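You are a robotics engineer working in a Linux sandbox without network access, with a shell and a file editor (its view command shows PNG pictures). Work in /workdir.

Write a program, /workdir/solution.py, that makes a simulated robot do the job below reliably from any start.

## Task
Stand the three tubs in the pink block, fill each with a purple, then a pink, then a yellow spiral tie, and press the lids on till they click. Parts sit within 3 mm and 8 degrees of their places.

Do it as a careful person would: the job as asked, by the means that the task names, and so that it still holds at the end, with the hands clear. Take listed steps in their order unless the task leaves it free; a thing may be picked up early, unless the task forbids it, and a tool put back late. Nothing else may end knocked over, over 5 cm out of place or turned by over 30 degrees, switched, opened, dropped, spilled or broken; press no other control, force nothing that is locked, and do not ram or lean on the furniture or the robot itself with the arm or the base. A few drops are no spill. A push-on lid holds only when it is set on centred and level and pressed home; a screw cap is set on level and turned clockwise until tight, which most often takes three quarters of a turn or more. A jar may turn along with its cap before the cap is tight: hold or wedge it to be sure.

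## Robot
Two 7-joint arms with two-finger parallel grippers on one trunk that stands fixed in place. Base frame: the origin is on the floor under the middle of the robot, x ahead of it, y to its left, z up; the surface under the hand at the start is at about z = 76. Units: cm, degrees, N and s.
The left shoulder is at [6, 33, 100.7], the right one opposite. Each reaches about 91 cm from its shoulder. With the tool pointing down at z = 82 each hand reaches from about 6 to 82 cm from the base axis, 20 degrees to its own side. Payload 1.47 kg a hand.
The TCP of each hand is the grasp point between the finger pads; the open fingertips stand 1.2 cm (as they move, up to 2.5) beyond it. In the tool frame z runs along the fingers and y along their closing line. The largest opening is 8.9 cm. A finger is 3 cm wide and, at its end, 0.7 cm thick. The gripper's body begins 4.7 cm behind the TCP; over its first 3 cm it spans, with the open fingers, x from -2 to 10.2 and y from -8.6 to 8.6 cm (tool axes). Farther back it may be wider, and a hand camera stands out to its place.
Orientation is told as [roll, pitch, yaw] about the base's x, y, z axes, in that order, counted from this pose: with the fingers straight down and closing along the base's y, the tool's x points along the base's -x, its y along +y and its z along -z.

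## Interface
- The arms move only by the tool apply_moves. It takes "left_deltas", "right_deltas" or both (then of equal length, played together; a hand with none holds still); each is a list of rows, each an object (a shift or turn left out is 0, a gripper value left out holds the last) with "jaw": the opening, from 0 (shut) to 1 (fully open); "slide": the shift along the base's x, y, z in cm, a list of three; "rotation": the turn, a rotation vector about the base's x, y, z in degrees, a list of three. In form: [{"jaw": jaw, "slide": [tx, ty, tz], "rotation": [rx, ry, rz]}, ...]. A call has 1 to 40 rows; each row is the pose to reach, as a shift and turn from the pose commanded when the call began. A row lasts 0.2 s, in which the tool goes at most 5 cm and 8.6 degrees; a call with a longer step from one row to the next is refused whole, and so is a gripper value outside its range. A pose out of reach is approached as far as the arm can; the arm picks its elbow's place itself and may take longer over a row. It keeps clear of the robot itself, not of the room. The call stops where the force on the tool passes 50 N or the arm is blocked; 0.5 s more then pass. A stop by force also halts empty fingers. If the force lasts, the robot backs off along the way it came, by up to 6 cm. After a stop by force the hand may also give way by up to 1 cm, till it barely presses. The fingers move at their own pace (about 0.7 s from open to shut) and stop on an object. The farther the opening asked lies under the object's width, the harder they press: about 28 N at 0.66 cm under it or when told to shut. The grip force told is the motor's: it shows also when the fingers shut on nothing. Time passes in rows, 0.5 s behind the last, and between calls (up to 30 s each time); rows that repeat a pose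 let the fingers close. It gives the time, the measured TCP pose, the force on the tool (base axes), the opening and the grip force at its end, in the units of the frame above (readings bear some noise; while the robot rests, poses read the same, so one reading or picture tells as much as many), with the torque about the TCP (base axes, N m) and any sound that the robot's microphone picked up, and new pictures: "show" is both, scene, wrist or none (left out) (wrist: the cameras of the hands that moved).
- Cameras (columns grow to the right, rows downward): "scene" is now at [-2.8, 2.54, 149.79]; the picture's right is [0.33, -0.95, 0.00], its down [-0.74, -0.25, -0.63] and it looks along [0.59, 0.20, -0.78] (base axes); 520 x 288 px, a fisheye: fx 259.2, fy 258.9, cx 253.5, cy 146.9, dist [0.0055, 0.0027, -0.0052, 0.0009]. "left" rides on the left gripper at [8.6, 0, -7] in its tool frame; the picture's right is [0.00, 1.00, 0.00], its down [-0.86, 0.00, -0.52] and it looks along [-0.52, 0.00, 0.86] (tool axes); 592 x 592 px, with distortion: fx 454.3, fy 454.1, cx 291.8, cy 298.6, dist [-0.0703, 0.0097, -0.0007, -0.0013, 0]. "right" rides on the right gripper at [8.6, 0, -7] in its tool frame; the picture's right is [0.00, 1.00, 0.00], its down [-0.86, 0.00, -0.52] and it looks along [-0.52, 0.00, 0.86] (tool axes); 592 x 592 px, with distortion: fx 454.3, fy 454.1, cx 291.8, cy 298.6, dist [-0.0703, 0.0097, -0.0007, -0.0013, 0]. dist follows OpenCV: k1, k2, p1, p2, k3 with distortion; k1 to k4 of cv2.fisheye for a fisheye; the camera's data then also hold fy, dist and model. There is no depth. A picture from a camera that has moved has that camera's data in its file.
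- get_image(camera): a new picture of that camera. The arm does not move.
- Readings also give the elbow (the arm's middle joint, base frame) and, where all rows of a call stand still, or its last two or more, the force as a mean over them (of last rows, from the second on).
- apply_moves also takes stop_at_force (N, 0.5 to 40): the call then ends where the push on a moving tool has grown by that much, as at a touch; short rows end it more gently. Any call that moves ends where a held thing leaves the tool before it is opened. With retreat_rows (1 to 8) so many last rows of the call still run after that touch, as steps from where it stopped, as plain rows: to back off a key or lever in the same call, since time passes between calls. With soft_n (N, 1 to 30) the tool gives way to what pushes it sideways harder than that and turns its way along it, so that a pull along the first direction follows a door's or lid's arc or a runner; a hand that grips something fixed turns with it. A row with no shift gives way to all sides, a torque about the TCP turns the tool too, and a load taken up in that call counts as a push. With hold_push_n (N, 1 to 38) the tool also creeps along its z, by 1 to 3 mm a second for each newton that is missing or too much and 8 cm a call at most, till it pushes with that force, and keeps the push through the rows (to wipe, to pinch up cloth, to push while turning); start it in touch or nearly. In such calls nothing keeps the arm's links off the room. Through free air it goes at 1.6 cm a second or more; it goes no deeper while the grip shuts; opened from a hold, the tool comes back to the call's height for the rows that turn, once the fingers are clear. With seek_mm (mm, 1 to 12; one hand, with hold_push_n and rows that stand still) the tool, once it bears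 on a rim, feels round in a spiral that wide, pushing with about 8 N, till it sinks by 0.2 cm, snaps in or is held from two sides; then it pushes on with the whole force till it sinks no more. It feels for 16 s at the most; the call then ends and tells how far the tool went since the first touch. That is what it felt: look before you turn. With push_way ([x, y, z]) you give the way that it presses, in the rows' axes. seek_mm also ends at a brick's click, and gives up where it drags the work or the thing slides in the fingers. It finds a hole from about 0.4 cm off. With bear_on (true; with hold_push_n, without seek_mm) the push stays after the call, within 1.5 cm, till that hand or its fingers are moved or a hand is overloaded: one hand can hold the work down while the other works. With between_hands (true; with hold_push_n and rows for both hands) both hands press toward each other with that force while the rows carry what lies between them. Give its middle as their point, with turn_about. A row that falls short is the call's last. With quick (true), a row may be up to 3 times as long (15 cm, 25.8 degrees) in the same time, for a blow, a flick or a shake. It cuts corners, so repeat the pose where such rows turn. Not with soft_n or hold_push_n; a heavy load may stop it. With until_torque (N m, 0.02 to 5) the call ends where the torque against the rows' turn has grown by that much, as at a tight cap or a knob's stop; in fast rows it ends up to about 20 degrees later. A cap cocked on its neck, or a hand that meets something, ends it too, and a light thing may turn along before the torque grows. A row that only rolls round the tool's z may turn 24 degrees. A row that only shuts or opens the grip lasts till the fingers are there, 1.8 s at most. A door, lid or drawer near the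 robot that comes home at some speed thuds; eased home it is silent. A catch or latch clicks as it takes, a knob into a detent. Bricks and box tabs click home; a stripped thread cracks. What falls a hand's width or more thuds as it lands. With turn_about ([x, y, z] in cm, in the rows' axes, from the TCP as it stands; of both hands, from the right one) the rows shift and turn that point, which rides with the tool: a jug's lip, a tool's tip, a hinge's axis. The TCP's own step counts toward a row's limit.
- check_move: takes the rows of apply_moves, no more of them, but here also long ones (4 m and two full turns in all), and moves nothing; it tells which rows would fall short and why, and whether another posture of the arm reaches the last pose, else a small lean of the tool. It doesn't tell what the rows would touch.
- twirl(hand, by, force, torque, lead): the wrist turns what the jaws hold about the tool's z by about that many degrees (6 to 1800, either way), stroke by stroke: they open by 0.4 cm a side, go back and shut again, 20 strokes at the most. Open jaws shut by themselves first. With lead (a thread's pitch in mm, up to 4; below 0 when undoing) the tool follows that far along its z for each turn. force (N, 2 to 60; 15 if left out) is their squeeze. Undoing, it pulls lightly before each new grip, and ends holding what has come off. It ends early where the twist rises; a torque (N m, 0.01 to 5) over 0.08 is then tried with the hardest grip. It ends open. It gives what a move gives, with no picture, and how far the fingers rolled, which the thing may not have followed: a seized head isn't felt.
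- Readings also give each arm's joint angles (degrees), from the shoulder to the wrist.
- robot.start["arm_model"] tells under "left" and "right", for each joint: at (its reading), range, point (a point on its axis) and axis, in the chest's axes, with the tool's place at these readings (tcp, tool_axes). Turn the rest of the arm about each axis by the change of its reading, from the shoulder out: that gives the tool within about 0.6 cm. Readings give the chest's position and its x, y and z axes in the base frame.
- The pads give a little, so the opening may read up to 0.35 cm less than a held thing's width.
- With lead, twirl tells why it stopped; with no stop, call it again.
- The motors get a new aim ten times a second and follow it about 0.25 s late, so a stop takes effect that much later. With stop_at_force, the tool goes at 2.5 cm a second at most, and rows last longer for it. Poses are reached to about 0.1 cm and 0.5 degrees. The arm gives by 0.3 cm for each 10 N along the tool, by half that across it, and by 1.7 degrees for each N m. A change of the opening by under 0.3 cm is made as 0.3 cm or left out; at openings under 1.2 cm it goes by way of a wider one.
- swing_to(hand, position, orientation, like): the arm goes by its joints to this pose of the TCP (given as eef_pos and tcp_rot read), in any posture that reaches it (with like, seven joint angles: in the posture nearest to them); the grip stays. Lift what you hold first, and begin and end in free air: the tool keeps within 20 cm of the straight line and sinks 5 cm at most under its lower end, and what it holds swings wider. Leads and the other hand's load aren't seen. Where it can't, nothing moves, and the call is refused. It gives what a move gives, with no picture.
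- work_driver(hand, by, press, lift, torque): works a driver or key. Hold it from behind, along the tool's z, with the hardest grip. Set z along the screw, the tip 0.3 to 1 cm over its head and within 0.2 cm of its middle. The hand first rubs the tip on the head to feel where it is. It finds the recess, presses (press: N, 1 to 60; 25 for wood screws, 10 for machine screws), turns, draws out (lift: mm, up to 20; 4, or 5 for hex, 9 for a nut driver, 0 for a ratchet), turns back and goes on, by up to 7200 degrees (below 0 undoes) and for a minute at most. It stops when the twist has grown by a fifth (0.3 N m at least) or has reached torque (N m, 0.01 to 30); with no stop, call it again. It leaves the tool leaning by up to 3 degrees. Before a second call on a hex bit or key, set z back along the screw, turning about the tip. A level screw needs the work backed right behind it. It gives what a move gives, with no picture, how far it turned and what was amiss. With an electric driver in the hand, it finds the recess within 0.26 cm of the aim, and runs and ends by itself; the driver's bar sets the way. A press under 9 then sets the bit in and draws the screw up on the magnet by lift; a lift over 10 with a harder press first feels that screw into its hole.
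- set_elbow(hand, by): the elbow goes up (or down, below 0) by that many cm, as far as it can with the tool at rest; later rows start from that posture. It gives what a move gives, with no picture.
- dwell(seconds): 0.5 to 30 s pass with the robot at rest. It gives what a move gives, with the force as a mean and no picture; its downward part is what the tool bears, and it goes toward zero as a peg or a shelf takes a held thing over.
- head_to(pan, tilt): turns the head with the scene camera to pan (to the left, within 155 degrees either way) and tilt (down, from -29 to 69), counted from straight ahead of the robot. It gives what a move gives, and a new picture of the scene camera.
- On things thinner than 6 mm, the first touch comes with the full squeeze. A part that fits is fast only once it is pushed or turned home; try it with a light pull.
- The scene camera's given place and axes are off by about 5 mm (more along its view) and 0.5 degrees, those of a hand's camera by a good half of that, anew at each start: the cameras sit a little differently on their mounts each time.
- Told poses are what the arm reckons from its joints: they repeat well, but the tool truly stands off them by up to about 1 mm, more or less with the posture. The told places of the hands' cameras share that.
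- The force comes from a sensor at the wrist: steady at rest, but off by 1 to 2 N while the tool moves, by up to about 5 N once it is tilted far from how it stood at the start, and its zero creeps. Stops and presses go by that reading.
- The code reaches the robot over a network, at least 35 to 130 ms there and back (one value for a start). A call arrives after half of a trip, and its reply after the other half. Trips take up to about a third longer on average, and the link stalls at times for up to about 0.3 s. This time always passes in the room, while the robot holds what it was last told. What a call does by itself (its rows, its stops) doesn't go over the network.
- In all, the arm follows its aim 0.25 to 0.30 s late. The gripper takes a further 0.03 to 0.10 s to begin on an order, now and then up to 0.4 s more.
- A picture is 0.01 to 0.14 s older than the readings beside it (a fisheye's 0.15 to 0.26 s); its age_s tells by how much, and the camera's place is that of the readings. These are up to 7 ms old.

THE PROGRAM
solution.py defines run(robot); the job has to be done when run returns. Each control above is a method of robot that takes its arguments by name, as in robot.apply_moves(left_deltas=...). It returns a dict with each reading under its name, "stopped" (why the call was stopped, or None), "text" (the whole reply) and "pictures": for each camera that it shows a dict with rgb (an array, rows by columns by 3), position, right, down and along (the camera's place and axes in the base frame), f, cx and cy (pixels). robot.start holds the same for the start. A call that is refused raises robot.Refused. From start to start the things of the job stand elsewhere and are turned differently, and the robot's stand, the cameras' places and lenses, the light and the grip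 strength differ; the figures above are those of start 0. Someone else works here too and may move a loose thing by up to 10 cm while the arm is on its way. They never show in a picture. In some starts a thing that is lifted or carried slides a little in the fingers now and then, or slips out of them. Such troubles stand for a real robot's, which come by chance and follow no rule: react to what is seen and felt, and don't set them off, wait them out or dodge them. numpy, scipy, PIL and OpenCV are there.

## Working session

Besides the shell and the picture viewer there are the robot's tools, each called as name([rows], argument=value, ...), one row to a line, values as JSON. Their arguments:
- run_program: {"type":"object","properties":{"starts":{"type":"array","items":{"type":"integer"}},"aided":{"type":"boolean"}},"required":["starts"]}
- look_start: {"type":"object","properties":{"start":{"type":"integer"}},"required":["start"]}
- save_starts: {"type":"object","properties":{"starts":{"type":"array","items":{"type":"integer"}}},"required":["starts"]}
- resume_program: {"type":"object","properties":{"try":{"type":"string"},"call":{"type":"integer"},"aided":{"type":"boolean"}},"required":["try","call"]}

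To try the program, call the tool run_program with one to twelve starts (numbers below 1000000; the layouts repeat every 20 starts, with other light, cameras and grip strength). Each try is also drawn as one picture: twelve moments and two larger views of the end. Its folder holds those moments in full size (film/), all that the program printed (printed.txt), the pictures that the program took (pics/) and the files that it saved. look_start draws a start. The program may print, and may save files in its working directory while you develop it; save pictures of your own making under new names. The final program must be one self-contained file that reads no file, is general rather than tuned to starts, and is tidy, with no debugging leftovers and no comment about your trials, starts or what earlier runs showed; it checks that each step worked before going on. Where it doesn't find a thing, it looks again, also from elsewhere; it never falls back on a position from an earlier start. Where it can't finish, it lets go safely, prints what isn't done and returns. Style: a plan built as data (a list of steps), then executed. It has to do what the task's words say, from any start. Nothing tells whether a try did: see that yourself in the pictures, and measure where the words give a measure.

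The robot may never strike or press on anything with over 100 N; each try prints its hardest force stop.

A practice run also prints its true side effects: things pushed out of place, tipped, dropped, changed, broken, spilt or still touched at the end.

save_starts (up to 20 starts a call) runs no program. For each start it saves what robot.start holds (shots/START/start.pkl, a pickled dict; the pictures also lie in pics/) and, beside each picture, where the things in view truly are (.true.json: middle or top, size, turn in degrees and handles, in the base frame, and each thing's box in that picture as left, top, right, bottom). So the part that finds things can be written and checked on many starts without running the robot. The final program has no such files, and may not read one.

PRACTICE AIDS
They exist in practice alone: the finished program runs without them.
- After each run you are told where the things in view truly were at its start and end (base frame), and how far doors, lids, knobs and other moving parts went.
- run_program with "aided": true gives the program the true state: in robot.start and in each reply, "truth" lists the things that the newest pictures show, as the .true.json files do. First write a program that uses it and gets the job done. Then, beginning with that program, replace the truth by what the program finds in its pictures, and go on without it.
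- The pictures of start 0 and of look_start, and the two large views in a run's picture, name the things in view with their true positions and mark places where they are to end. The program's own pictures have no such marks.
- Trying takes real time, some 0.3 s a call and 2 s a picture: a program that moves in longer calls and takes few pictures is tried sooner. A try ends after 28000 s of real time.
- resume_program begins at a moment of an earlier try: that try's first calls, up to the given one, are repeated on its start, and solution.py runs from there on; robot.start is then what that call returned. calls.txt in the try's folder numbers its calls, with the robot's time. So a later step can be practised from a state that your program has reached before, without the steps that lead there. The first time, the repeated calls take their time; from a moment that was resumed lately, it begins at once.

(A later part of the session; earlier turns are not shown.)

```bash
cd /workdir && cat build.sh && wc -l src/* && cat src/a_head.py && cat src/c_world.py
```

```text
#!/bin/bash
cd /workdir; cat src/a_head.py src/b_vision.py src/c_world.py src/d_job.py > lib.py; cp lib.py solution.py
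[ "$1" = final ] || cat src/z_debug.py >> solution.py
python3 -c "import solution"
  200 src/a_head.py
  380 src/b_vision.py
  267 src/c_world.py
  370 src/d_job.py
   65 src/z_debug.py
 1282 total
"""Builds the spiral tie display: three tubs in the block, three ties in each, lids pressed on.

Lengths are in cm, angles in degrees and forces in N, in the base frame unless said otherwise.
"""
from contextlib import suppress
from dataclasses import dataclass, field
from itertools import cycle, product

import cv2
import numpy as np
from scipy.ndimage import gaussian_filter, gaussian_filter1d, maximum_filter
from scipy.optimize import least_squares
from scipy.signal import fftconvolve
from scipy.spatial.transform import Rotation


@dataclass(frozen=True)
class Kind:
    """The size of a sort of part and how it is handled."""
    radius: float
    height: float
    opening: float       # the fingers fit round it at this opening
    grip: float          # the opening asked to hold it
    grip_height: float   # of the fingertips over its underside
    push_opening: float  # the fingertips bear on its top at this opening
    least_score: float   # it counts as seen from this agreement with a picture on
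    leeway: float        # how far it may seem off the middle of its seat


TUB = Kind(2.35, 3.6, opening=5.9, grip=4.22, grip_height=1.75, push_opening=3.9, least_score=0.3, leeway=0.2)
LID = Kind(2.68, 1.25, opening=6.5, grip=5.0, grip_height=0.2, push_opening=2.4, least_score=0.45, leeway=0.35)
TIE = Kind(1.82, 0.92, opening=4.6, grip=3.22, grip_height=0.1, push_opening=0.0, least_score=0.18, leeway=0.26)

# The things on the table.
TABLE = 76.0
BLOCK_LENGTH, BLOCK_WIDTH, BLOCK_TOP = 24.4, 8.4, TABLE + 2.0
SOCKETS = ("right", "middle", "left")
SOCKET_PITCH, SOCKET_RADIUS, SOCKET_FLOOR = 7.8, 2.43, TABLE + 0.6
TUB_WALL, TUB_FLOOR, RIM_TOP = 0.2, 0.4, SOCKET_FLOOR + TUB.height
LID_BEVEL, LID_TOP = 0.11, RIM_TOP + 0.42
TIE_RING, TIE_COIL = 1.36, 0.46
BASIN_FLOOR, BASIN_TOP = TABLE + 0.42, TABLE + 6.0
BASIN_FLOOR_RADIUS, BASIN_MOUTH_RADIUS, BASIN_RADIUS = 8.7, 10.4, 11.5
CARD_WIDTH, CARD_DEPTH, CARD_HEIGHT = 42.0, 19.3, 26.5
COLOURS = ("purple", "pink", "yellow")
# For each colour: its hue, how far that may be off, and its least saturation.
HUES = {"purple": (266, 32, 0.22), "pink": (336, 34, 0.2), "yellow": (52, 28, 0.25), "blue": (197, 20, 0.3)}

# The hands, in the tool frame.
FULL_OPENING = 8.88
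CAMERA_PLACE = np.array([8.58, 0.0, -7.04])
CAMERA_AXES = np.array([[0, 1, 0], [-0.8562, 0, -0.5166], [-0.5166, 0, 0.8562]]).T
# Straight edges of a finger's outline, from the middle of its pad's tip: (from, to, samples).
FINGER_EDGES = (
    ((-1.52, 0.015, -0.6), (-1.52, 0.015, -3.1), 12),
    ((1.05, 0.004, -0.193), (-1.05, 0.004, -0.193), 10),
    ((1.5, 0.56, -0.244), (1.5, 0.32, -0.244), 4),
    ((1.57, 0.688, -1.4), (1.57, 0.688, -0.5), 6),
    ((0.757, 1.387, -3.0), (0.757, 1.387, -1.3), 8),
)
# Boxes round a finger and its links, from the same point: (low corner, high corner).
FINGER_BOXES = (
    ((-1.6, 0.0, -4.2), (1.6, 0.7, 0.0)),
    ((-0.8, 0.7, -4.2), (0.8, 1.4, -0.8)),
    ((-1.6, 0.3, -5.4), (1.6, 1.9, -3.9)),
    ((-1.6, 1.0, -7.5), (1.6, 4.3, -4.9)),
)
# Boxes round the gripper's body, its camera and the wrist, from the TCP.
BODY_BOXES = (
    ((-2.0, -5.5, -8.0), (2.0, 5.5, -4.7)),
    ((2.0, -2.2, -10.0), (10.3, 2.2, -4.7)),
    ((-6.0, -3.0, -13.0), (-2.0, 3.0, -7.5)),
    ((-4.5, -5.0, -30.0), (4.5, 5.0, -10.0)),
)
UP = np.array([0.0, 0.0, 1.0])

REACH = 69.0              # how far from its shoulder a hand works with ease, seen from above
HOVER = 8.0               # a part gets its first close look from this far above the grip
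APPROACH = 8.0            # a load comes to a socket from this far before it
LID_PRESSES = (30, 38)    # the forces with which a lid is pressed till it clicks
ATTEMPTS = 6

# Hand poses (x, y, z, roll, pitch, yaw) from which the table is surveyed, and where a hand waits.
LOOKOUTS = {
    "right": ((54, -14, 108, 0, 0, 0), (32, -14, 112, 0, 0, 0)),
    "left": ((38, 48, 112, 0, 0, 40), (55, 42, 108, 0, 0, 25), (48, 18, 111, 0, 0, 0), (30, 16, 110, 0, 0, 0)),
}
# Each further survey is made from other places; y and yaw count away from the other arm.
LOOKOUT_SHIFTS = ((0, 0, 0, 0, 0, 0), (-4, 7, -5, 0, 0, 20), (-2, -7, -3, 0, 0, 0))
RESTS = {"right": (32, -50, 112, 0, 0, -55), "left": (32, 52, 112, 0, 0, 55)}


# ------------------------------------------------------------------------------------ geometry

def unit(vector):
    return vector / np.maximum(np.linalg.norm(vector, axis=-1, keepdims=True), 1e-9)


def at_height(point, z):
    return np.array([point[0], point[1], z], float)


def apart(a, b):
    """The distance of two points, seen from above."""
    return float(np.hypot(a[0] - b[0], a[1] - b[1]))


def bearing(vector):
    return float(np.degrees(np.arctan2(vector[1], vector[0])))


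def turn(axis, angle):
    return Rotation.from_rotvec(np.asarray(axis, float) * angle, degrees=True).as_matrix()


def spokes(count, axis=UP):
    """Unit vectors spread evenly round an axis."""
    first = unit(np.cross([0.0, 1.0, 0.0] if abs(axis[1]) < 0.9 else UP, axis))
    angles = np.linspace(0, 2 * np.pi, count, endpoint=False)[:, None]
    return np.cos(angles) * first + np.sin(angles) * np.cross(axis, first)


def tip_reach(opening):
    """How far the fingertips stand beyond the TCP; their links swing them out as they shut."""
    return float(np.sqrt(5.5 ** 2 - (opening / 2 - 0.9) ** 2) - 3.0)


def on_fingers(points, opening):
    """Points given from a pad's tip, as they lie on the two fingers in the tool frame."""
    points = np.asarray(points, float) + [0, opening / 2, tip_reach(opening)]
    return [points * [1, side, 1] for side in (-1, 1)]


def box_points(low, high, spacing):
    ticks = [np.linspace(a, b, int(np.ceil((b - a) / spacing)) + 1) for a, b in zip(low, high)]
    return np.stack(np.meshgrid(*ticks), -1).reshape(-1, 3)


@dataclass(eq=False)
class Part:
    """A tub, a lid or a tie (named by its colour), with its middle and its upward axis."""
    name: str
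    centre: np.ndarray
    score: float = 1.0
    axis: np.ndarray = field(default_factory=UP.copy)

    @property
    def kind(self):
        return {"tub": TUB, "lid": LID}.get(self.name, TIE)

    @property
    def certainty(self):
        return self.score / self.kind.least_score

    @property
    def underside(self):
        return self.centre[2] - self.kind.height / 2

    @property
    def tilt(self):
        return float(np.degrees(np.arccos(np.clip(self.axis[2], -1, 1))))

    def hull(self, margin=0.0):
        """Points round the part's top and bottom."""
        ring = self.centre + (self.kind.radius + margin) * spokes(16, self.axis)
        return np.concatenate([ring + end * self.kind.height / 2 * self.axis for end in (-1, 1)])

    def clashes(self, other):
        """Whether two sightings are too close to be of two parts; ties of two colours may overlap."""
        overlap = 2.6 if self.kind is other.kind and self.name != other.name else 0.8
        return apart(self.centre, other.centre) < self.kind.radius + other.kind.radius - overlap


@dataclass
class Block:
    """The middle of the block's top and the bearing of its short side."""
    top: np.ndarray
    yaw: float
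    score: float = 0.0

    def socket(self, name):
        return self.top + turn(UP, self.yaw)[:, 1] * SOCKET_PITCH * (SOCKETS.index(name) - 1)

    def outline(self):
        """Points on the edges of the top face, and the way off that face at each."""
        points, outward = [], []
        for side in (-1, 1):
            for t in np.linspace(-0.48, 0.48, 60):
                points.append([side * BLOCK_WIDTH / 2, t * BLOCK_LENGTH, 0])
                outward.append([side, 0, 0])
            for t in np.linspace(-0.45, 0.45, 28):
                points.append([t * BLOCK_WIDTH, side * BLOCK_LENGTH / 2, 0])
                outward.append([0, side, 0])
        for row in (-1, 0, 1):
            points.extend(spokes(36) * SOCKET_RADIUS + [0, row * SOCKET_PITCH, 0])
            outward.extend(-spokes(36))
        axes = turn(UP, self.yaw)
        return np.array(points) @ axes.T + self.top, np.array(outward) @ axes.T


# ------------------------------------------------------------------------- what is on the table

def clearest(sightings):
    """The sightings that clash with no more certain one."""
    parts = []
    for part in sorted(sightings, key=lambda each: -each.certainty):
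        if not any(part.clashes(other) for other in parts):
            parts.append(part)
    return parts


class Scene:
    """What the cameras have shown of the table so far."""

    def __init__(self):
        self.block, self.card, self.basins, self.loose, self.fitted = None, None, [], [], []

    def note_basins(self, view):
        for centre, score in spot_basins(view, Chart(view.tcp - 36, view.tcp + 36, 0.2)):
            known = [each for each in self.basins if apart(each[0], centre) < 1.5 * BASIN_RADIUS]
            if not known or score > known[0][1] - 0.1 or (apart(known[0][0], centre) > 1.5 and score > 0.35):
                self.basins = [each for each in self.basins if apart(each[0], centre) >= 1.5 * BASIN_RADIUS]
                self.basins.append((centre, score))

    def note_block(self, *views, cover=None):
        """Finds the block anew, first of all where it was; None if these views do not show it."""
        covers = [part for part in self.seated() if part.kind is LID] + ([cover] if cover else [])
        ranked = []
        for view in views:
            known = [fit_block(view, self.block, covers, reaches) for reaches in ((4, 2), (10, 5, 2)) if self.block]
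            fresh = spot_blocks(view, Chart(view.tcp - 45, view.tcp + 45, 0.25), covers)
            ranked += [(block.score + 0.05, block) for block in known] + [(block.score, block) for block in fresh]
        score, block = max(ranked, key=lambda each: each[0], default=(0, None))
        if score < 0.07:
            return None
        self.block = block
        return block

    def spot_parts(self, view):
        """The loose parts that a view seems to show."""
        height = view.eye[2] - TABLE
        middle = view.eye + view.axes[:, 2] * height * 0.95
        table = Chart(middle - 0.8 * height, middle + 0.8 * height)
        block = Chart(self.block.top - 16, self.block.top + 16)
        hints = spot_lids(view, table, TABLE) + spot_tubs(view, table, TABLE) + spot_tubs(view, block, BLOCK_TOP)
        for name in COLOURS + ("black",):
            hints += spot_ties(view, table, BASIN_FLOOR, name) + spot_ties(view, block, BLOCK_TOP, name)
        parts = [self.grounded(view, hint) for hint in hints]
        parts = [locate(view, part, 0.4) for part in parts if self.may_be_loose(view, part)]
        return [part for part in parts if part.certainty > self.doubt(part)]

    def doubt(self, part):
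        """How certain a sighting has to be: ties belong in the basins, and the other parts do not."""
        if self.in_basin(part.centre):
            return 0.7 if part.kind is TIE else 1.6
        return 1.2

    def note_parts(self, *views):
        """Replaces what was known of the loose parts by what these views show, and returns that."""
        def outdated(old):
            return any(old.name == new.name and old.clashes(new) for new in found) or any(
                apart(old.centre, view.eye) < 0.8 * (view.eye[2] - TABLE) and view.seen(old.hull(0.8)).all()
                for view in views)

        found = clearest([part for view in views for part in self.spot_parts(view)])
        self.loose = clearest(found + [old for old in self.loose if not outdated(old)])
        return [part for part in found if part in self.loose]

    def grounded(self, view, part):
        """A part, moved along the line of sight till it rests on the block, a basin's floor or the table."""
        sight = part.centre - view.eye
        on_block, in_basin, on_table = (view.eye + sight * (floor + part.kind.height / 2 - view.eye[2]) / sight[2]
                                        for floor in (BLOCK_TOP, BASIN_FLOOR, TABLE))
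        if self.block_gap(at_height(on_block, TABLE)) < 0:
            return Part(part.name, on_block)
        return Part(part.name, in_basin if self.in_basin(in_basin) else on_table)

    def may_be_loose(self, view, part):
        """False for what is half hidden, fitted already, an empty socket or only printed on the leaflet."""
        radius = part.kind.radius
        sight = part.centre + part.kind.height / 2 * UP - view.eye
        behind = view.eye + sight * (BLOCK_TOP - view.eye[2]) / sight[2]
        return (view.seen(part.hull()).mean() > 0.8
                and all(apart(part.centre, seated.centre) > TUB.radius + radius - 0.8 for seated in self.seated())
                and all(apart(behind, self.block.socket(socket)) > 1.3 for socket in SOCKETS)
                and (part.underside > BLOCK_TOP - 0.1 or self.block_gap(at_height(part.centre, TABLE)) > radius - 0.6)
                and self.card_gap(np.linspace(view.eye, part.centre, 40)).min() > 0)

    def in_basin(self, point):
        return any(apart(centre, point) < BASIN_MOUTH_RADIUS for centre, _ in self.basins)

    def seat(self, name, socket):
        """A part as it is to sit at that socket."""
        if name == "tub":
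            z = SOCKET_FLOOR + TUB.height / 2
        elif name == "lid":
            z = LID_TOP - LID.height / 2
        else:
            z = SOCKET_FLOOR + TUB_FLOOR + TIE.height * (COLOURS.index(name) + 0.5)
        return Part(name, self.block.socket(socket) + (z - BLOCK_TOP) * UP)

    def seated(self):
        return [self.seat(name, socket) for name, socket in self.fitted]

    def block_gap(self, points):
        local = (points - self.block.top) @ turn(UP, self.block.yaw)
        beyond = np.stack([np.abs(local[..., 0]) - BLOCK_WIDTH / 2,
                           np.abs(local[..., 1]) - BLOCK_LENGTH / 2, local[..., 2]])
        return beyond.max(0)

    def card_gap(self, points):
        if self.card is None:
            return np.full(len(points), np.inf)
        x, y, z = ((points - self.card[0]) @ turn(UP, self.card[1])).T
        normal = unit(np.array([CARD_HEIGHT, CARD_DEPTH / 2]))
        off_face = (np.abs(x - CARD_DEPTH / 2) - CARD_DEPTH / 2) * normal[0] + z * normal[1]
        return np.maximum.reduce([off_face, np.abs(y) - CARD_WIDTH / 2, z - CARD_HEIGHT])

    def clearance(self, points, apart_from=None):
        """The least distance of these points from anything that stands on the table."""
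        z = points[:, 2]
        gaps = [self.block_gap(points) + 1.0 * (z > BLOCK_TOP + 0.3), self.card_gap(points) - 0.5]
        for centre, _ in self.basins:
            radius = np.hypot(*(points[:, :2] - centre).T)
            inner = np.interp(z, [BASIN_FLOOR, BASIN_FLOOR + 1, BASIN_TOP],
                              [BASIN_FLOOR_RADIUS, BASIN_FLOOR_RADIUS + 0.6, BASIN_MOUTH_RADIUS])
            gaps.append(np.maximum.reduce([inner - radius, radius - BASIN_RADIUS - 0.3, z - BASIN_TOP]))
        for part in self.loose + self.seated():
            if apart_from is None or apart(part.centre, apart_from) > 1:
                radius = np.hypot(*(points - part.centre)[:, :2].T)
                gaps.append(np.maximum(radius - part.kind.radius, z - part.hull()[:, 2].max()))
        return float(min(gap.min() for gap in gaps))


# ------------------------------------------------------------------------------------- the arms

class Trouble(Exception):
    """A step did not go as meant; it may be tried again."""


def tool_axes(pose):
    return Rotation.from_euler("xyz", pose[3:], degrees=True).as_matrix() * [-1, 1, -1]


def shifted(pose, by):
    return pose + np.r_[by, 0, 0, 0]


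def lifted(pose, by):
    return shifted(pose, by * UP)


def raised_to(pose, z):
    return lifted(pose, max(0.0, z - pose[2]))


def hand_points(opening):
    """Points that fill the hand, in the tool frame."""
    fingers = np.concatenate([box_points(low, high, 1.1) for low, high in FINGER_BOXES])
    return np.concatenate(on_fingers(fingers, opening) + [box_points(*box, 3.0) for box in BODY_BOXES])


class Arm:
    """One arm with its camera. Poses are (x, y, z, roll, pitch, yaw); the yaw is not wrapped."""

    def __init__(self, robot, side):
        self.robot, self.side, self.reply = robot, side, robot.start
        self.sign = 1 if side == "left" else -1
        self.shoulder = np.add(robot.start["arm_model"][side]["point"][0], robot.start["chest position"])
        self.mount, self.balance = np.zeros(6), np.ones(3)
        self.aim = np.r_[self.reading("eef_pos"), self.reading("tcp_rot")].astype(float)
        self.load = None  # the held part, in the tool frame
        self.sounds = ""

    def reading(self, name):
        return self.reply[f"{self.side}_{name}"]

    def pose(self):
        pose = np.r_[self.reading("eef_pos"), self.reading("tcp_rot")].astype(float)
        pose[5] = self.aim[5] + (pose[5] - self.aim[5] + 180) % 360 - 180
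        return pose

    def yaws(self, point):
        """The yaws that the wrist allows over a point: the camera cannot face the shoulder."""
        return bearing(point - self.shoulder) + np.arange(14, 216, 4) * self.sign

    def upright_at(self, point):
        """The pose at a point with the fingers straight down and the present yaw."""
        return np.r_[point, 0, 0, self.aim[5]]

    def row(self, pose):
        rotation = Rotation.from_matrix(tool_axes(pose) @ tool_axes(self.aim).T)
        return {"slide": (pose - self.aim)[:3].tolist(), "rotation": rotation.as_rotvec(degrees=True).tolist()}

    def steps(self, path, pace, swing=8.0):
        """The poses along a path from the present aim, at most pace and swing apart."""
        poses = [self.aim]
        for goal in path:
            change = goal - poses[-1]
            count = int(np.ceil(max(np.linalg.norm(change[:3]) / pace, np.abs(change[3:]).sum() / swing)))
            poses.extend(np.linspace(poses[-1], goal, count + 1)[1:])
        return poses[1:] or poses

    def can_follow(self, path):
        rows = [self.row(pose) for pose in self.steps(path, 25, 60)]
        return "fall short" not in self.robot.check_move(**{f"{self.side}_deltas": rows})["text"]

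    def move(self, path, pace=4.0, opening=None, pause=0, touch=None):
        """Follows a path. With touch, it ends at that force, and the result tells whether it did."""
        poses = self.steps(path, pace)
        poses += poses[-1:] * pause
        jaw = {} if opening is None else {"jaw": min(1.0, opening / FULL_OPENING)}
        options = {"stop_at_force": touch} if touch else {}
        for first in range(0, len(poses), 40):
            leg = poses[first:first + 40]
            options[f"{self.side}_deltas"] = [dict(self.row(pose), **jaw) for pose in leg]
            self.reply = self.robot.apply_moves(**options)
            self.sounds += str(self.reply.get("heard", ""))
            stopped = self.reply["stopped"]
            self.aim = leg[len(leg) // 2] if stopped else leg[-1]
            error = np.abs(self.pose() - self.aim)
            astray = not touch and (error[:3].max() > 0.6 or error[3:].max() > 3)
            if stopped or astray:
                self.aim = self.pose()
            let_go = "held thing left" in (stopped or "")
            if self.load and (let_go or self.reading("opening") < self.load.kind.grip + 0.12):
                self.load = None
                raise Trouble("it slipped out of the fingers")
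            if let_go:
                return self.move(poses[-1:], pace, opening, pause, touch)
            if stopped and touch:
                return True
            if stopped or astray:
                raise Trouble(stopped or f"the {self.side} hand fell short")
        return False

    def straighten(self):
        """Puts the elbow back over the line from shoulder to hand if it has wandered off."""
        joints = self.reading("joint angles")
        if max(abs(joints[2]), abs(joints[4])) < 22:
            return
        self.move([raised_to(self.aim, TABLE + 16)])
        out = bearing(self.aim[:3] - self.shoulder)
        like = [-self.sign * out, 10, 0, joints[3], 0, 170 - joints[3], self.sign * (self.aim[5] - out) - 180]
        with suppress(self.robot.Refused):
            self.reply = self.robot.swing_to(hand=self.side, position=self.aim[:3].tolist(),
                                             orientation=self.aim[3:].tolist(), like=list(map(float, like)))

    def set_fingers(self, opening):
        self.move([], opening=opening, pause=1)

    def picture(self):
        return self.robot.get_image(camera=self.side)["pictures"][self.side], self.reading("opening")

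    def look(self):
        return View(*self.picture(), self.mount, self.balance)

    def held(self, view):
        """The load as the view shows it, in the base frame."""
        return locate_held(view, Part(self.load.name, view.from_tool(self.load.centre), axis=-view.tool[:, 2]))

    def release(self):
        opening = max(self.load.kind.opening - 0.2, self.reading("opening") + 0.6)
        self.load = None
        self.set_fingers(opening)
```

```bash
cd /workdir && cat src/d_job.py && cat src/z_debug.py && cat dev/x_pull.py
```

```text
# -------------------------------------------------------------------------------------- the job

class Job:
    def __init__(self, robot):
        self.scene = Scene()
        self.arms = [Arm(robot, "right"), Arm(robot, "left")]
        self.arm = self.arms[0]  # the one at work
        self.lookout_shifts = cycle(LOOKOUT_SHIFTS)
        self.failed_grips = []

    # Getting about.

    def room(self, poses, points, apart_from=None):
        cloud = np.concatenate([points @ tool_axes(pose).T + pose[:3] for pose in poses])
        return self.scene.clearance(cloud, apart_from)

    def route(self, arm, goal):
        """The lowest plain way to a pose that keeps the hand clear; loads go round the block."""
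        if self.scene.block is None:
            return [raised_to(arm.aim, goal[2]), goal]
        points = hand_points(arm.reading("opening") if arm.load else FULL_OPENING)
        points = np.concatenate([points, arm.load.hull()]) if arm.load else points
        forward, routes = turn(UP, self.scene.block.yaw)[:, 0], []

        def over_block(path):
            track = [at_height(pose, TABLE) for pose in arm.steps(path, 2, 360)]
            return bool(arm.load) and self.scene.block_gap(np.array(track)).min() < 2

        for z in np.arange(min(arm.aim[2], goal[2]), TABLE + 38, 1.5):
            ends = [raised_to(arm.aim, z), raised_to(goal, z)]
            ahead = [max(0.0, (pose[:3] - self.scene.block.top) @ forward + APPROACH) for pose in ends]
            detour = [ends[0], *(shifted(pose, -by * forward) for pose, by in zip(ends, ahead)), ends[1]]
            for path in [detour] if over_block(ends) else [ends, detour]:
                poses = [pose for pose in arm.steps(path, 3, 15) if pose[2] > z - 0.01]
                routes.append((self.room(poses, points), path + [goal]))
                if routes[-1][0] > 1.5:
                    return routes[-1][1]
        return max(routes, key=lambda route: route[0])[1]

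    def rest(self, arm):
        pose = np.array(RESTS[arm.side], float)
        if np.abs(arm.aim - pose).max() > 5:
            arm.move(self.route(arm, pose), pace=4.8)

    def use(self, arm):
        """Makes this the arm at work; the other one goes out of the way."""
        for other in self.arms:
            if other is not arm:
                self.rest(other)
        self.arm = arm
        arm.straighten()

    def travel(self, goal, opening=None):
        arm = self.arm
        arm.move(self.route(arm, goal), pace=3.5 if arm.load else 4.8, opening=opening, pause=1)

    # Finding things.

    def survey(self):
        """Looks over the whole table with both hands."""
        shift, views = np.array(next(self.lookout_shifts), float), []
        for arm in self.arms:
            self.use(arm)
            pictures = []
            for pose in LOOKOUTS[arm.side]:
                self.travel(pose + shift * [1, arm.sign, 1, 1, 1, arm.sign], FULL_OPENING)
                pictures.append(arm.picture())
            if not arm.mount.any():
                raw = [View(*picture, arm.mount, arm.balance) for picture in pictures]
                arm.mount, arm.balance = calibrate(raw), white_balance(raw)
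            views += [View(*picture, arm.mount, arm.balance) for picture in pictures]
        self.scene.card = spot_card(views) or self.scene.card
        for view in views:
            self.scene.note_basins(view)
        if not self.scene.note_block(*views):
            raise Trouble("the pink block is not in sight")
        self.scene.note_parts(*views)

    def stock(self, name):
        """The clearest loose parts of that name, as many as are still wanted, and how many are missing."""
        wanted = len(SOCKETS) - sum(each == name for each, _ in self.scene.fitted)
        parts = [part for part in self.scene.loose if part.name == name
                 and any(apart(part.centre, arm.shoulder) < REACH + 8 for arm in self.arms)]
        parts = sorted(parts, key=lambda each: -each.score)[:wanted]
        return parts, wanted - len(parts)

    def choose(self, name):
        """A part of that name that lies on the block, or else the rightmost one."""
        parts, missing = self.stock(name)
        if missing:
            self.survey()
            parts, _ = self.stock(name)
        if not parts:
            raise Trouble("none is in sight")
        return min(parts, key=lambda part: (part.underside < BLOCK_TOP - 0.5, part.centre[1]))

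    def find_again(self, view, part):
        self.scene.note_basins(view)
        self.scene.loose.remove(part)
        for each in self.scene.note_parts(view):
            if each.name == part.name and apart(each.centre, part.centre) < 1.2:
                return each
        raise Trouble("it is no longer where it was seen")

    # Picking up and laying down.

    def grip_poses(self, part, ample, offsets=(0.0,)):
        """The poses for holding a part where it is: first those with ample room that are square to the block."""
        kind, options = part.kind, []
        points = hand_points(kind.opening)
        middle = at_height(part.centre, part.underside + kind.grip_height + tip_reach(2 * kind.radius))
        for yaw, offset in product(self.arm.yaws(middle), offsets):
            pose = np.r_[middle + offset * turn(UP, yaw)[:, 0], 0, 0, yaw]
            failures = sum(apart(pose, each) < 1.5 and abs(yaw - each[5]) < 12 for each in self.failed_grips)
            merit = min(self.room([pose], points, middle), ample) - 0.002 * abs(yaw - self.scene.block.yaw)
            options.append((merit + min(merit, 0.2) - 1.2 * abs(offset) - 0.5 * failures, pose))
        return [pose for _, pose in sorted(options, key=lambda option: -option[0])]

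    def reachable_grip(self, arm, part):
        self.use(arm)
        for pose in self.grip_poses(part, 1.2, (0.0, -0.5, 0.5))[:40:2]:
            if arm.can_follow(self.route(arm, lifted(pose, HOVER)) + [pose]):
                return pose
        return None

    def pick(self, part, pose):
        """Closes in on a part by sight, grips it and lifts it a little."""
        arm, kind = self.arm, part.kind
        offset = pose[:3] - part.centre
        self.travel(lifted(pose, HOVER), kind.opening)
        for above in (2.8, 0.0):
            view = arm.look()
            part = self.find_again(view, part)
            pose[:2] = (arm.pose()[:3] + part.centre + offset - view.tcp)[:2]
            if arm.move([raised_to(pose, arm.aim[2]), lifted(pose, above)], pace=0.5, pause=1, touch=4):
                if arm.aim[2] > pose[2] + 0.3:
                    self.failed_grips.append(pose)
                    raise Trouble("the fingers met something")
                arm.move([lifted(arm.aim, 0.15)])
        arm.set_fingers(kind.grip)
        if abs(arm.reading("opening") - 2 * kind.radius) > 0.26:
            arm.set_fingers(kind.opening)
            self.failed_grips.append(pose)
            raise Trouble("the grip missed")
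        self.scene.loose.remove(part)
        offset[2] = arm.pose()[2] - part.centre[2]
        arm.load = Part(part.name, -offset @ tool_axes(pose))
        arm.move([lifted(arm.aim, 1.5)], pace=0.75)

    def holding_pose(self, target):
        """The pose that puts the load in the target's place."""
        pose = self.grip_poses(target, 0.35)[0]
        pose[:3] = target.centre - tool_axes(pose) @ self.arm.load.centre
        return pose

    def free_spot(self):
        """An empty place on the table before the block that both hands reach."""
        block = self.scene.block

        def merit(spot):
            overreach = max(0, *(apart(spot, arm.shoulder) - REACH + 4 for arm in self.arms))
            room = self.scene.clearance(at_height(spot, TABLE)[None])
            return min(room, 7) - 0.03 * apart(spot, block.top) - overreach - 20 * self.scene.in_basin(spot)

        return max(block.top + box_points((-24, -18, 0), (-8, 14, 0), 1.5), key=merit)

    def set_down(self):
        """Lays the load on the table."""
        arm = self.arm
        part = Part(arm.load.name, at_height(self.free_spot(), TABLE + arm.load.kind.height / 2))
        pose = self.holding_pose(part)
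        self.travel(lifted(pose, 2))
        arm.move([lifted(pose, -0.1)], pace=0.25, touch=3)
        arm.move([lifted(arm.aim, 0.1)])
        arm.release()
        self.scene.loose.append(part)
        arm.move([lifted(pose, 5)], pace=1.5)
        return part

    def fetch(self, part, socket, may_relay=True):
        """Picks a part up with a hand that reaches the socket; the other one may first bring it nearer."""
        goal = self.scene.block.socket(socket)

        def stretch(arm):
            return max(apart(part.centre, arm.shoulder), apart(goal, arm.shoulder))

        carriers = [arm for arm in sorted(self.arms, key=stretch) if stretch(arm) < REACH]
        helper = min(self.arms, key=lambda arm: apart(part.centre, arm.shoulder))
        for arm in carriers + [helper] * may_relay:
            pose = self.reachable_grip(arm, part)
            if pose is not None:
                self.pick(part, pose)
                if apart(goal, arm.shoulder) > REACH:
                    self.fetch(self.set_down(), socket, may_relay=False)
                return
        raise Trouble("it is out of reach")

    # Work at the block.

    def line_up(self, socket, underside):
        """Brings the load over a socket by sight, with its underside at that height."""
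        arm, kind = self.arm, self.arm.load.kind
        target = self.scene.seat(arm.load.name, socket)
        if kind is TIE:
            target.centre[2] = underside + kind.height / 2
        pose = self.holding_pose(target)
        over = raised_to(lifted(pose, underside - target.underside + 1.0), RIM_TOP + 3.4)
        self.travel(shifted(over, -APPROACH * turn(UP, self.scene.block.yaw)[:, 0]))
        arm.move([over], pace=2.7, pause=1)
        for tolerance in (0.05, 0.07, 0.1, 0.13, 0.17, 0.2):
            view = arm.look()
            held = arm.held(view)
            if held.certainty < 1 or held.tilt > 5:
                raise Trouble("it sits askew in the fingers")
            if not self.scene.note_block(view, cover=held):
                raise Trouble("the block is no longer where it was seen")
            error = self.scene.block.socket(socket) + (underside + kind.height / 2 - BLOCK_TOP) * UP - held.centre
            if np.hypot(*error[:2]) < tolerance and abs(error[2]) < tolerance + 0.1:
                return
            arm.move([shifted(arm.aim, error * [1, 1, 0]), shifted(arm.aim, error)], pace=0.5, pause=1, touch=5)
        raise Trouble("it could not be lined up")

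    def deliver(self, socket):
        """Guides a tub or lid onto its seat and lets go; a tie is let go at the tub's mouth."""
        arm, kind = self.arm, self.arm.load.kind
        underside = (BLOCK_TOP if kind is TUB else RIM_TOP) + 0.2
        self.line_up(socket, underside)
        if kind is not TIE:
            start, depth = arm.aim, underside - self.scene.seat(arm.load.name, socket).underside
            for nudge in [np.zeros(3), *0.13 * spokes(4), *0.25 * spokes(6)]:
                above = shifted(start, nudge)
                arm.move([raised_to(arm.aim, start[2]), above, lifted(above, -depth - 0.3)], pace=0.2, touch=3.5)
                if arm.pose()[2] < start[2] - 0.7:
                    break
            else:
                raise Trouble("it caught on the edge")
        arm.release()

    def inspect(self, name, socket):
        """The part as it is seen at its seat from above; None if it is not there."""
        arm = self.arm
        above = arm.upright_at(at_height(self.scene.block.socket(socket), RIM_TOP + 7))
        arm.move([raised_to(arm.aim, above[2]), above], pace=1.5, pause=1)
        view = arm.look()
        self.scene.note_block(view, cover=self.scene.seat(name, socket) if name == "lid" else None)
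        part = locate(view, self.scene.seat(name, socket), with_foot=False)
        return part if part.certainty > 1 else None

    def push(self, part, force, toward=None):
        """Presses on a part with the fingertips, and may drag it; tells how much higher it stood than thought."""
        arm, kind = self.arm, part.kind
        top = arm.upright_at(part.centre + (kind.height / 2 + tip_reach(kind.push_opening)) * UP)
        arm.move([raised_to(top, RIM_TOP + 5)], pace=0.8, opening=kind.push_opening, pause=2)
        arm.move([lifted(top, -0.4 - 0.07 * force)], pace=0.2, touch=force)
        proud = arm.pose()[2] - top[2]
        if toward is not None:
            arm.move([lifted(arm.aim, -0.15), shifted(arm.aim, at_height(toward - part.centre, -0.15))], pace=0.1)
        arm.move([raised_to(arm.aim, RIM_TOP + 5)], pace=1.0)
        arm.set_fingers(kind.opening)
        return proud

    def gather(self, seat):
        """Closes the fingers round a seat from two ways, which centres whatever lies askew on it."""
        arm = self.arm
        square = arm.upright_at(at_height(seat.centre, RIM_TOP + 1.3))
        for swing, opening in ((90, FULL_OPENING), (0, 7.3)):
            pose = square + [0, 0, 0, 0, 0, swing * arm.sign]
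            arm.move([lifted(pose, 5)], opening=opening, pause=2)
            if not arm.move([pose], pace=0.4, touch=4):
                arm.set_fingers(2 * max(seat.kind.radius, TUB.radius) + 0.1)
                arm.set_fingers(opening)
            arm.move([lifted(pose, 5)], pace=1.5)

    def settle(self, name, socket):
        """Sees whether a part sits in its place, and helps it there if it does not."""
        for tries_left in (2, 1, 0):
            part, seat = self.inspect(name, socket), self.scene.seat(name, socket)
            if part and apart(part.centre, seat.centre) < seat.kind.leeway + 0.04 * (2 - tries_left):
                if seat.kind is not LID or self.push(seat, 3) < 0.4:
                    return True
            if part and seat.kind is TIE and tries_left:
                self.push(part, 3, toward=seat.centre)
            elif tries_left == 2:
                self.gather(seat)
            elif tries_left == 1:
                self.push(seat, 4)
        return False

    # The steps of the plan.

    def put_in(self, name, socket):
        """Brings a part to its seat, unless it was lost right there on an earlier attempt."""
        _, missing = self.stock(name)
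        lost_here = missing and apart(self.arm.aim, self.scene.block.socket(socket)) < SOCKET_PITCH / 2
        if not (lost_here and self.settle(name, socket)):
            self.fetch(self.choose(name), socket)
            self.arm.sounds = ""
            self.deliver(socket)
            if not self.settle(name, socket):
                raise Trouble("it does not sit in its place")
        self.scene.fitted.append((name, socket))

    def press_home(self, name, socket):
        for force in LID_PRESSES:
            self.push(self.scene.seat(name, socket), force)
            if "snap" in self.arm.sounds and self.inspect(name, socket):
                return
        raise Trouble("it did not click")

    def recover(self):
        """Lifts the hand clear, takes a fresh look and lays down what it still holds."""
        arm = self.arm
        arm.move([raised_to(arm.aim, TABLE + 12)], pace=1.5)
        arm.move([raised_to(arm.aim, TABLE + 20)], opening=None if arm.load else FULL_OPENING, pause=1)
        view = arm.look()
        self.scene.note_basins(view)
        if self.scene.note_block(view) or self.scene.block:
            if arm.load:
                self.set_down()
            else:
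                self.scene.note_parts(view)

    def withdraw(self):
        if self.arm.load:
            self.set_down()
        for arm in self.arms:
            self.rest(arm)


@dataclass(frozen=True)
class Step:
    label: str
    action: object
    arguments: tuple = ()
    needs: tuple = ()  # the labels of the steps that have to be done first


def build_plan():
    plan = [Step("look over the table", Job.survey)]
    last = dict.fromkeys(SOCKETS, plan[0].label)
    stages = [[("stand a tub in the {} socket", Job.put_in, "tub")]]
    stages += [[(f"put a {colour} tie in the {{}} tub", Job.put_in, colour)] for colour in COLOURS]
    stages += [[("set a lid on the {} tub", Job.put_in, "lid"), ("press the {} lid home", Job.press_home, "lid")]]
    for stage, socket in product(stages, SOCKETS):
        for label, action, name in stage:
            plan.append(Step(label.format(socket), action, (name, socket), (last[socket],)))
            last[socket] = plan[-1].label
    return plan + [Step("take the hands clear", Job.withdraw)]


def attempt(job, step, mishaps):
    """Tries a step, with a recovery after each mishap, and tells whether it was done."""
    for _ in range(ATTEMPTS):
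        try:
            step.action(job, *step.arguments)
            return True
        except mishaps as mishap:
            print(f"{step.label}: {mishap}")
            with suppress(*mishaps):
                job.recover()
    return False


def run(robot):
    job, plan, done = Job(robot), build_plan(), set()
    for step in plan:
        if done.issuperset(step.needs) and attempt(job, step, (Trouble, robot.Refused)):
            done.add(step.label)
    undone = [step.label for step in plan if step.label not in done]
    print("Not done: " + "; ".join(undone) if undone else "All three tubs are filled and closed.")


# ---- development logging
import pickle as _pk, time as _time, traceback as _tb
np.set_printoptions(precision=2, suppress=True, linewidth=200)
_S = dict(n=0, truth=[], t=0, log=None, last={})
def _log(*a):
    if _S['log'] is None: _S['log'] = open('log.txt', 'w')
    print(f"[{_S['n']} {_S['t']}]", *a, file=_S['log'], flush=True)
_TN = {'tub': 'tie tub', 'lid': 'tub lid', 'tie': 'spiral hair tie'}
def _true(p):
    c = [t for t in _S['truth'] if t['name'] == _TN.get(p.name, _TN['tie'])]
    if not c: return ''
    t = min(c, key=lambda t: np.linalg.norm(t['centre'] - p.centre))
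    return f" err{p.centre - t['centre']} ttilt {t['tilt']}" if apart(p.centre, t['centre']) < 3 else ' ?'
def _fmt(x):
    if isinstance(x, Part): return f"<{x.name} {x.centre} s{x.score:.2f} t{x.tilt:.1f}{_true(x)}>"
    if isinstance(x, Arm): return x.side
    if isinstance(x, (View, Job, Scene)): return ''
    if isinstance(x, Block): return f"<block {x.top} {x.yaw:.1f} s{x.score:.2f}>"
    if isinstance(x, (list, tuple)): return '(' + ' '.join(map(_fmt, x)) + ')'
    if isinstance(x, float): return f'{x:.2f}'
    return str(x)
def _trace(owner, name, enter=False):
    if (name not in owner) if isinstance(owner, dict) else not hasattr(owner, name): return
    f = owner[name] if isinstance(owner, dict) else getattr(owner, name)
    def g(*a, **k):
        if enter: _log('>>', name, _fmt(a))
        try: r = f(*a, **k)
        except Trouble as e:
            _log('!!', name, e); raise
        if not enter: _log(name, '->', _fmt(r))
        return r
    if isinstance(owner, dict): owner[name] = g
    else: setattr(owner, name, g)
for _n in 'put_in press_home pick set_down line_up recover survey gather right_up'.split(): _trace(Job, _n, True)
for _n in 'choose find_again inspect push'.split(): _trace(Job, _n)
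_trace(Scene, 'note_block'); _trace(Scene, 'note_parts'); _trace(globals(), 'locate_held'); _trace(globals(), 'calibrate'); _trace(globals(), 'spot_card')
class _Spy:
    def __init__(s, r): s.r = r; s.start = r.start; s.Refused = r.Refused
    def __getattr__(s, name):
        def f(**k):
            r = getattr(s.r, name)(**k); _S['n'] += 1
            if 'time' in r: _S['t'] = r['time']; _S['last'] = r
            if name == 'get_image':
                _S['truth'] = r.get('truth', []); c = k['camera']
                arm = [a for a in _S['job'].arms if a.side == c]
                if arm: _pk.dump(dict(pic=r['pictures'][c], truth=_S['truth'], opening=arm[0].reading('opening'), mount=arm[0].mount, balance=arm[0].balance, side=c, load=arm[0].load and vars(arm[0].load), fitted=list(_S['job'].scene.fitted), card=_S['job'].scene.card, basins=_S['job'].scene.basins, block=_S['job'].scene.block and vars(_S['job'].scene.block)), open(f"v{_S['n']:04d}.pkl", 'wb'))
                _log('pic', c)
            elif name in ('apply_moves', 'swing_to'):
                h = k.get('hand') or ('left' if 'left_deltas' in k else 'right')
                _log('   mv', h[0], len(k.get(h + '_deltas', [])), r[h + '_eef_pos'], r[h + '_tcp_rot'], 'F', r[h + '_contact_force'], 'o', r[h + '_opening'], r[h + '_grip_force'], 'q', np.round(r[h + '_joint angles']).astype(int), (r['stopped'] or '')[:90], r.get('heard', ''))
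            elif name == 'check_move': _log('   check', r['text'][:200])
            return r
        return f
_run, _init = run, Job.__init__
def _i(self, robot): _S['job'] = self; _init(self, robot)
Job.__init__ = _i
def run(robot):
    t0 = _time.time()
    try:
        _run(_Spy(robot))
        if '_after' in globals(): _after(_S['job'])
    except Exception: _log(_tb.format_exc()); raise
    finally: _log('wall', round(_time.time() - t0), 'cpu', round(_time.process_time()))
def _after(job):
    job.use(job.arms[1]); arm=job.arm; out=[]
    for k in SOCKETS:
        seat=job.scene.seat('lid',k); pose=job.grip_poses(seat,0.35)[0]
        job.travel(lifted(pose,4),6.3); arm.move([lifted(pose,0.1)],pace=1); arm.set_fingers(5.1); arm.move([lifted(pose,0.7)],pace=0.3); arm.look()
        out.append([t['centre'][2] for t in _S['truth'] if t['name'] in ('tie tub','tub lid') and apart(t['centre'],seat.centre)<1])
        arm.move([lifted(pose,0.1)],pace=0.2); arm.set_fingers(6.3); arm.move([lifted(pose,4)],pace=1.5)
    print('pull',out); job.withdraw()
```

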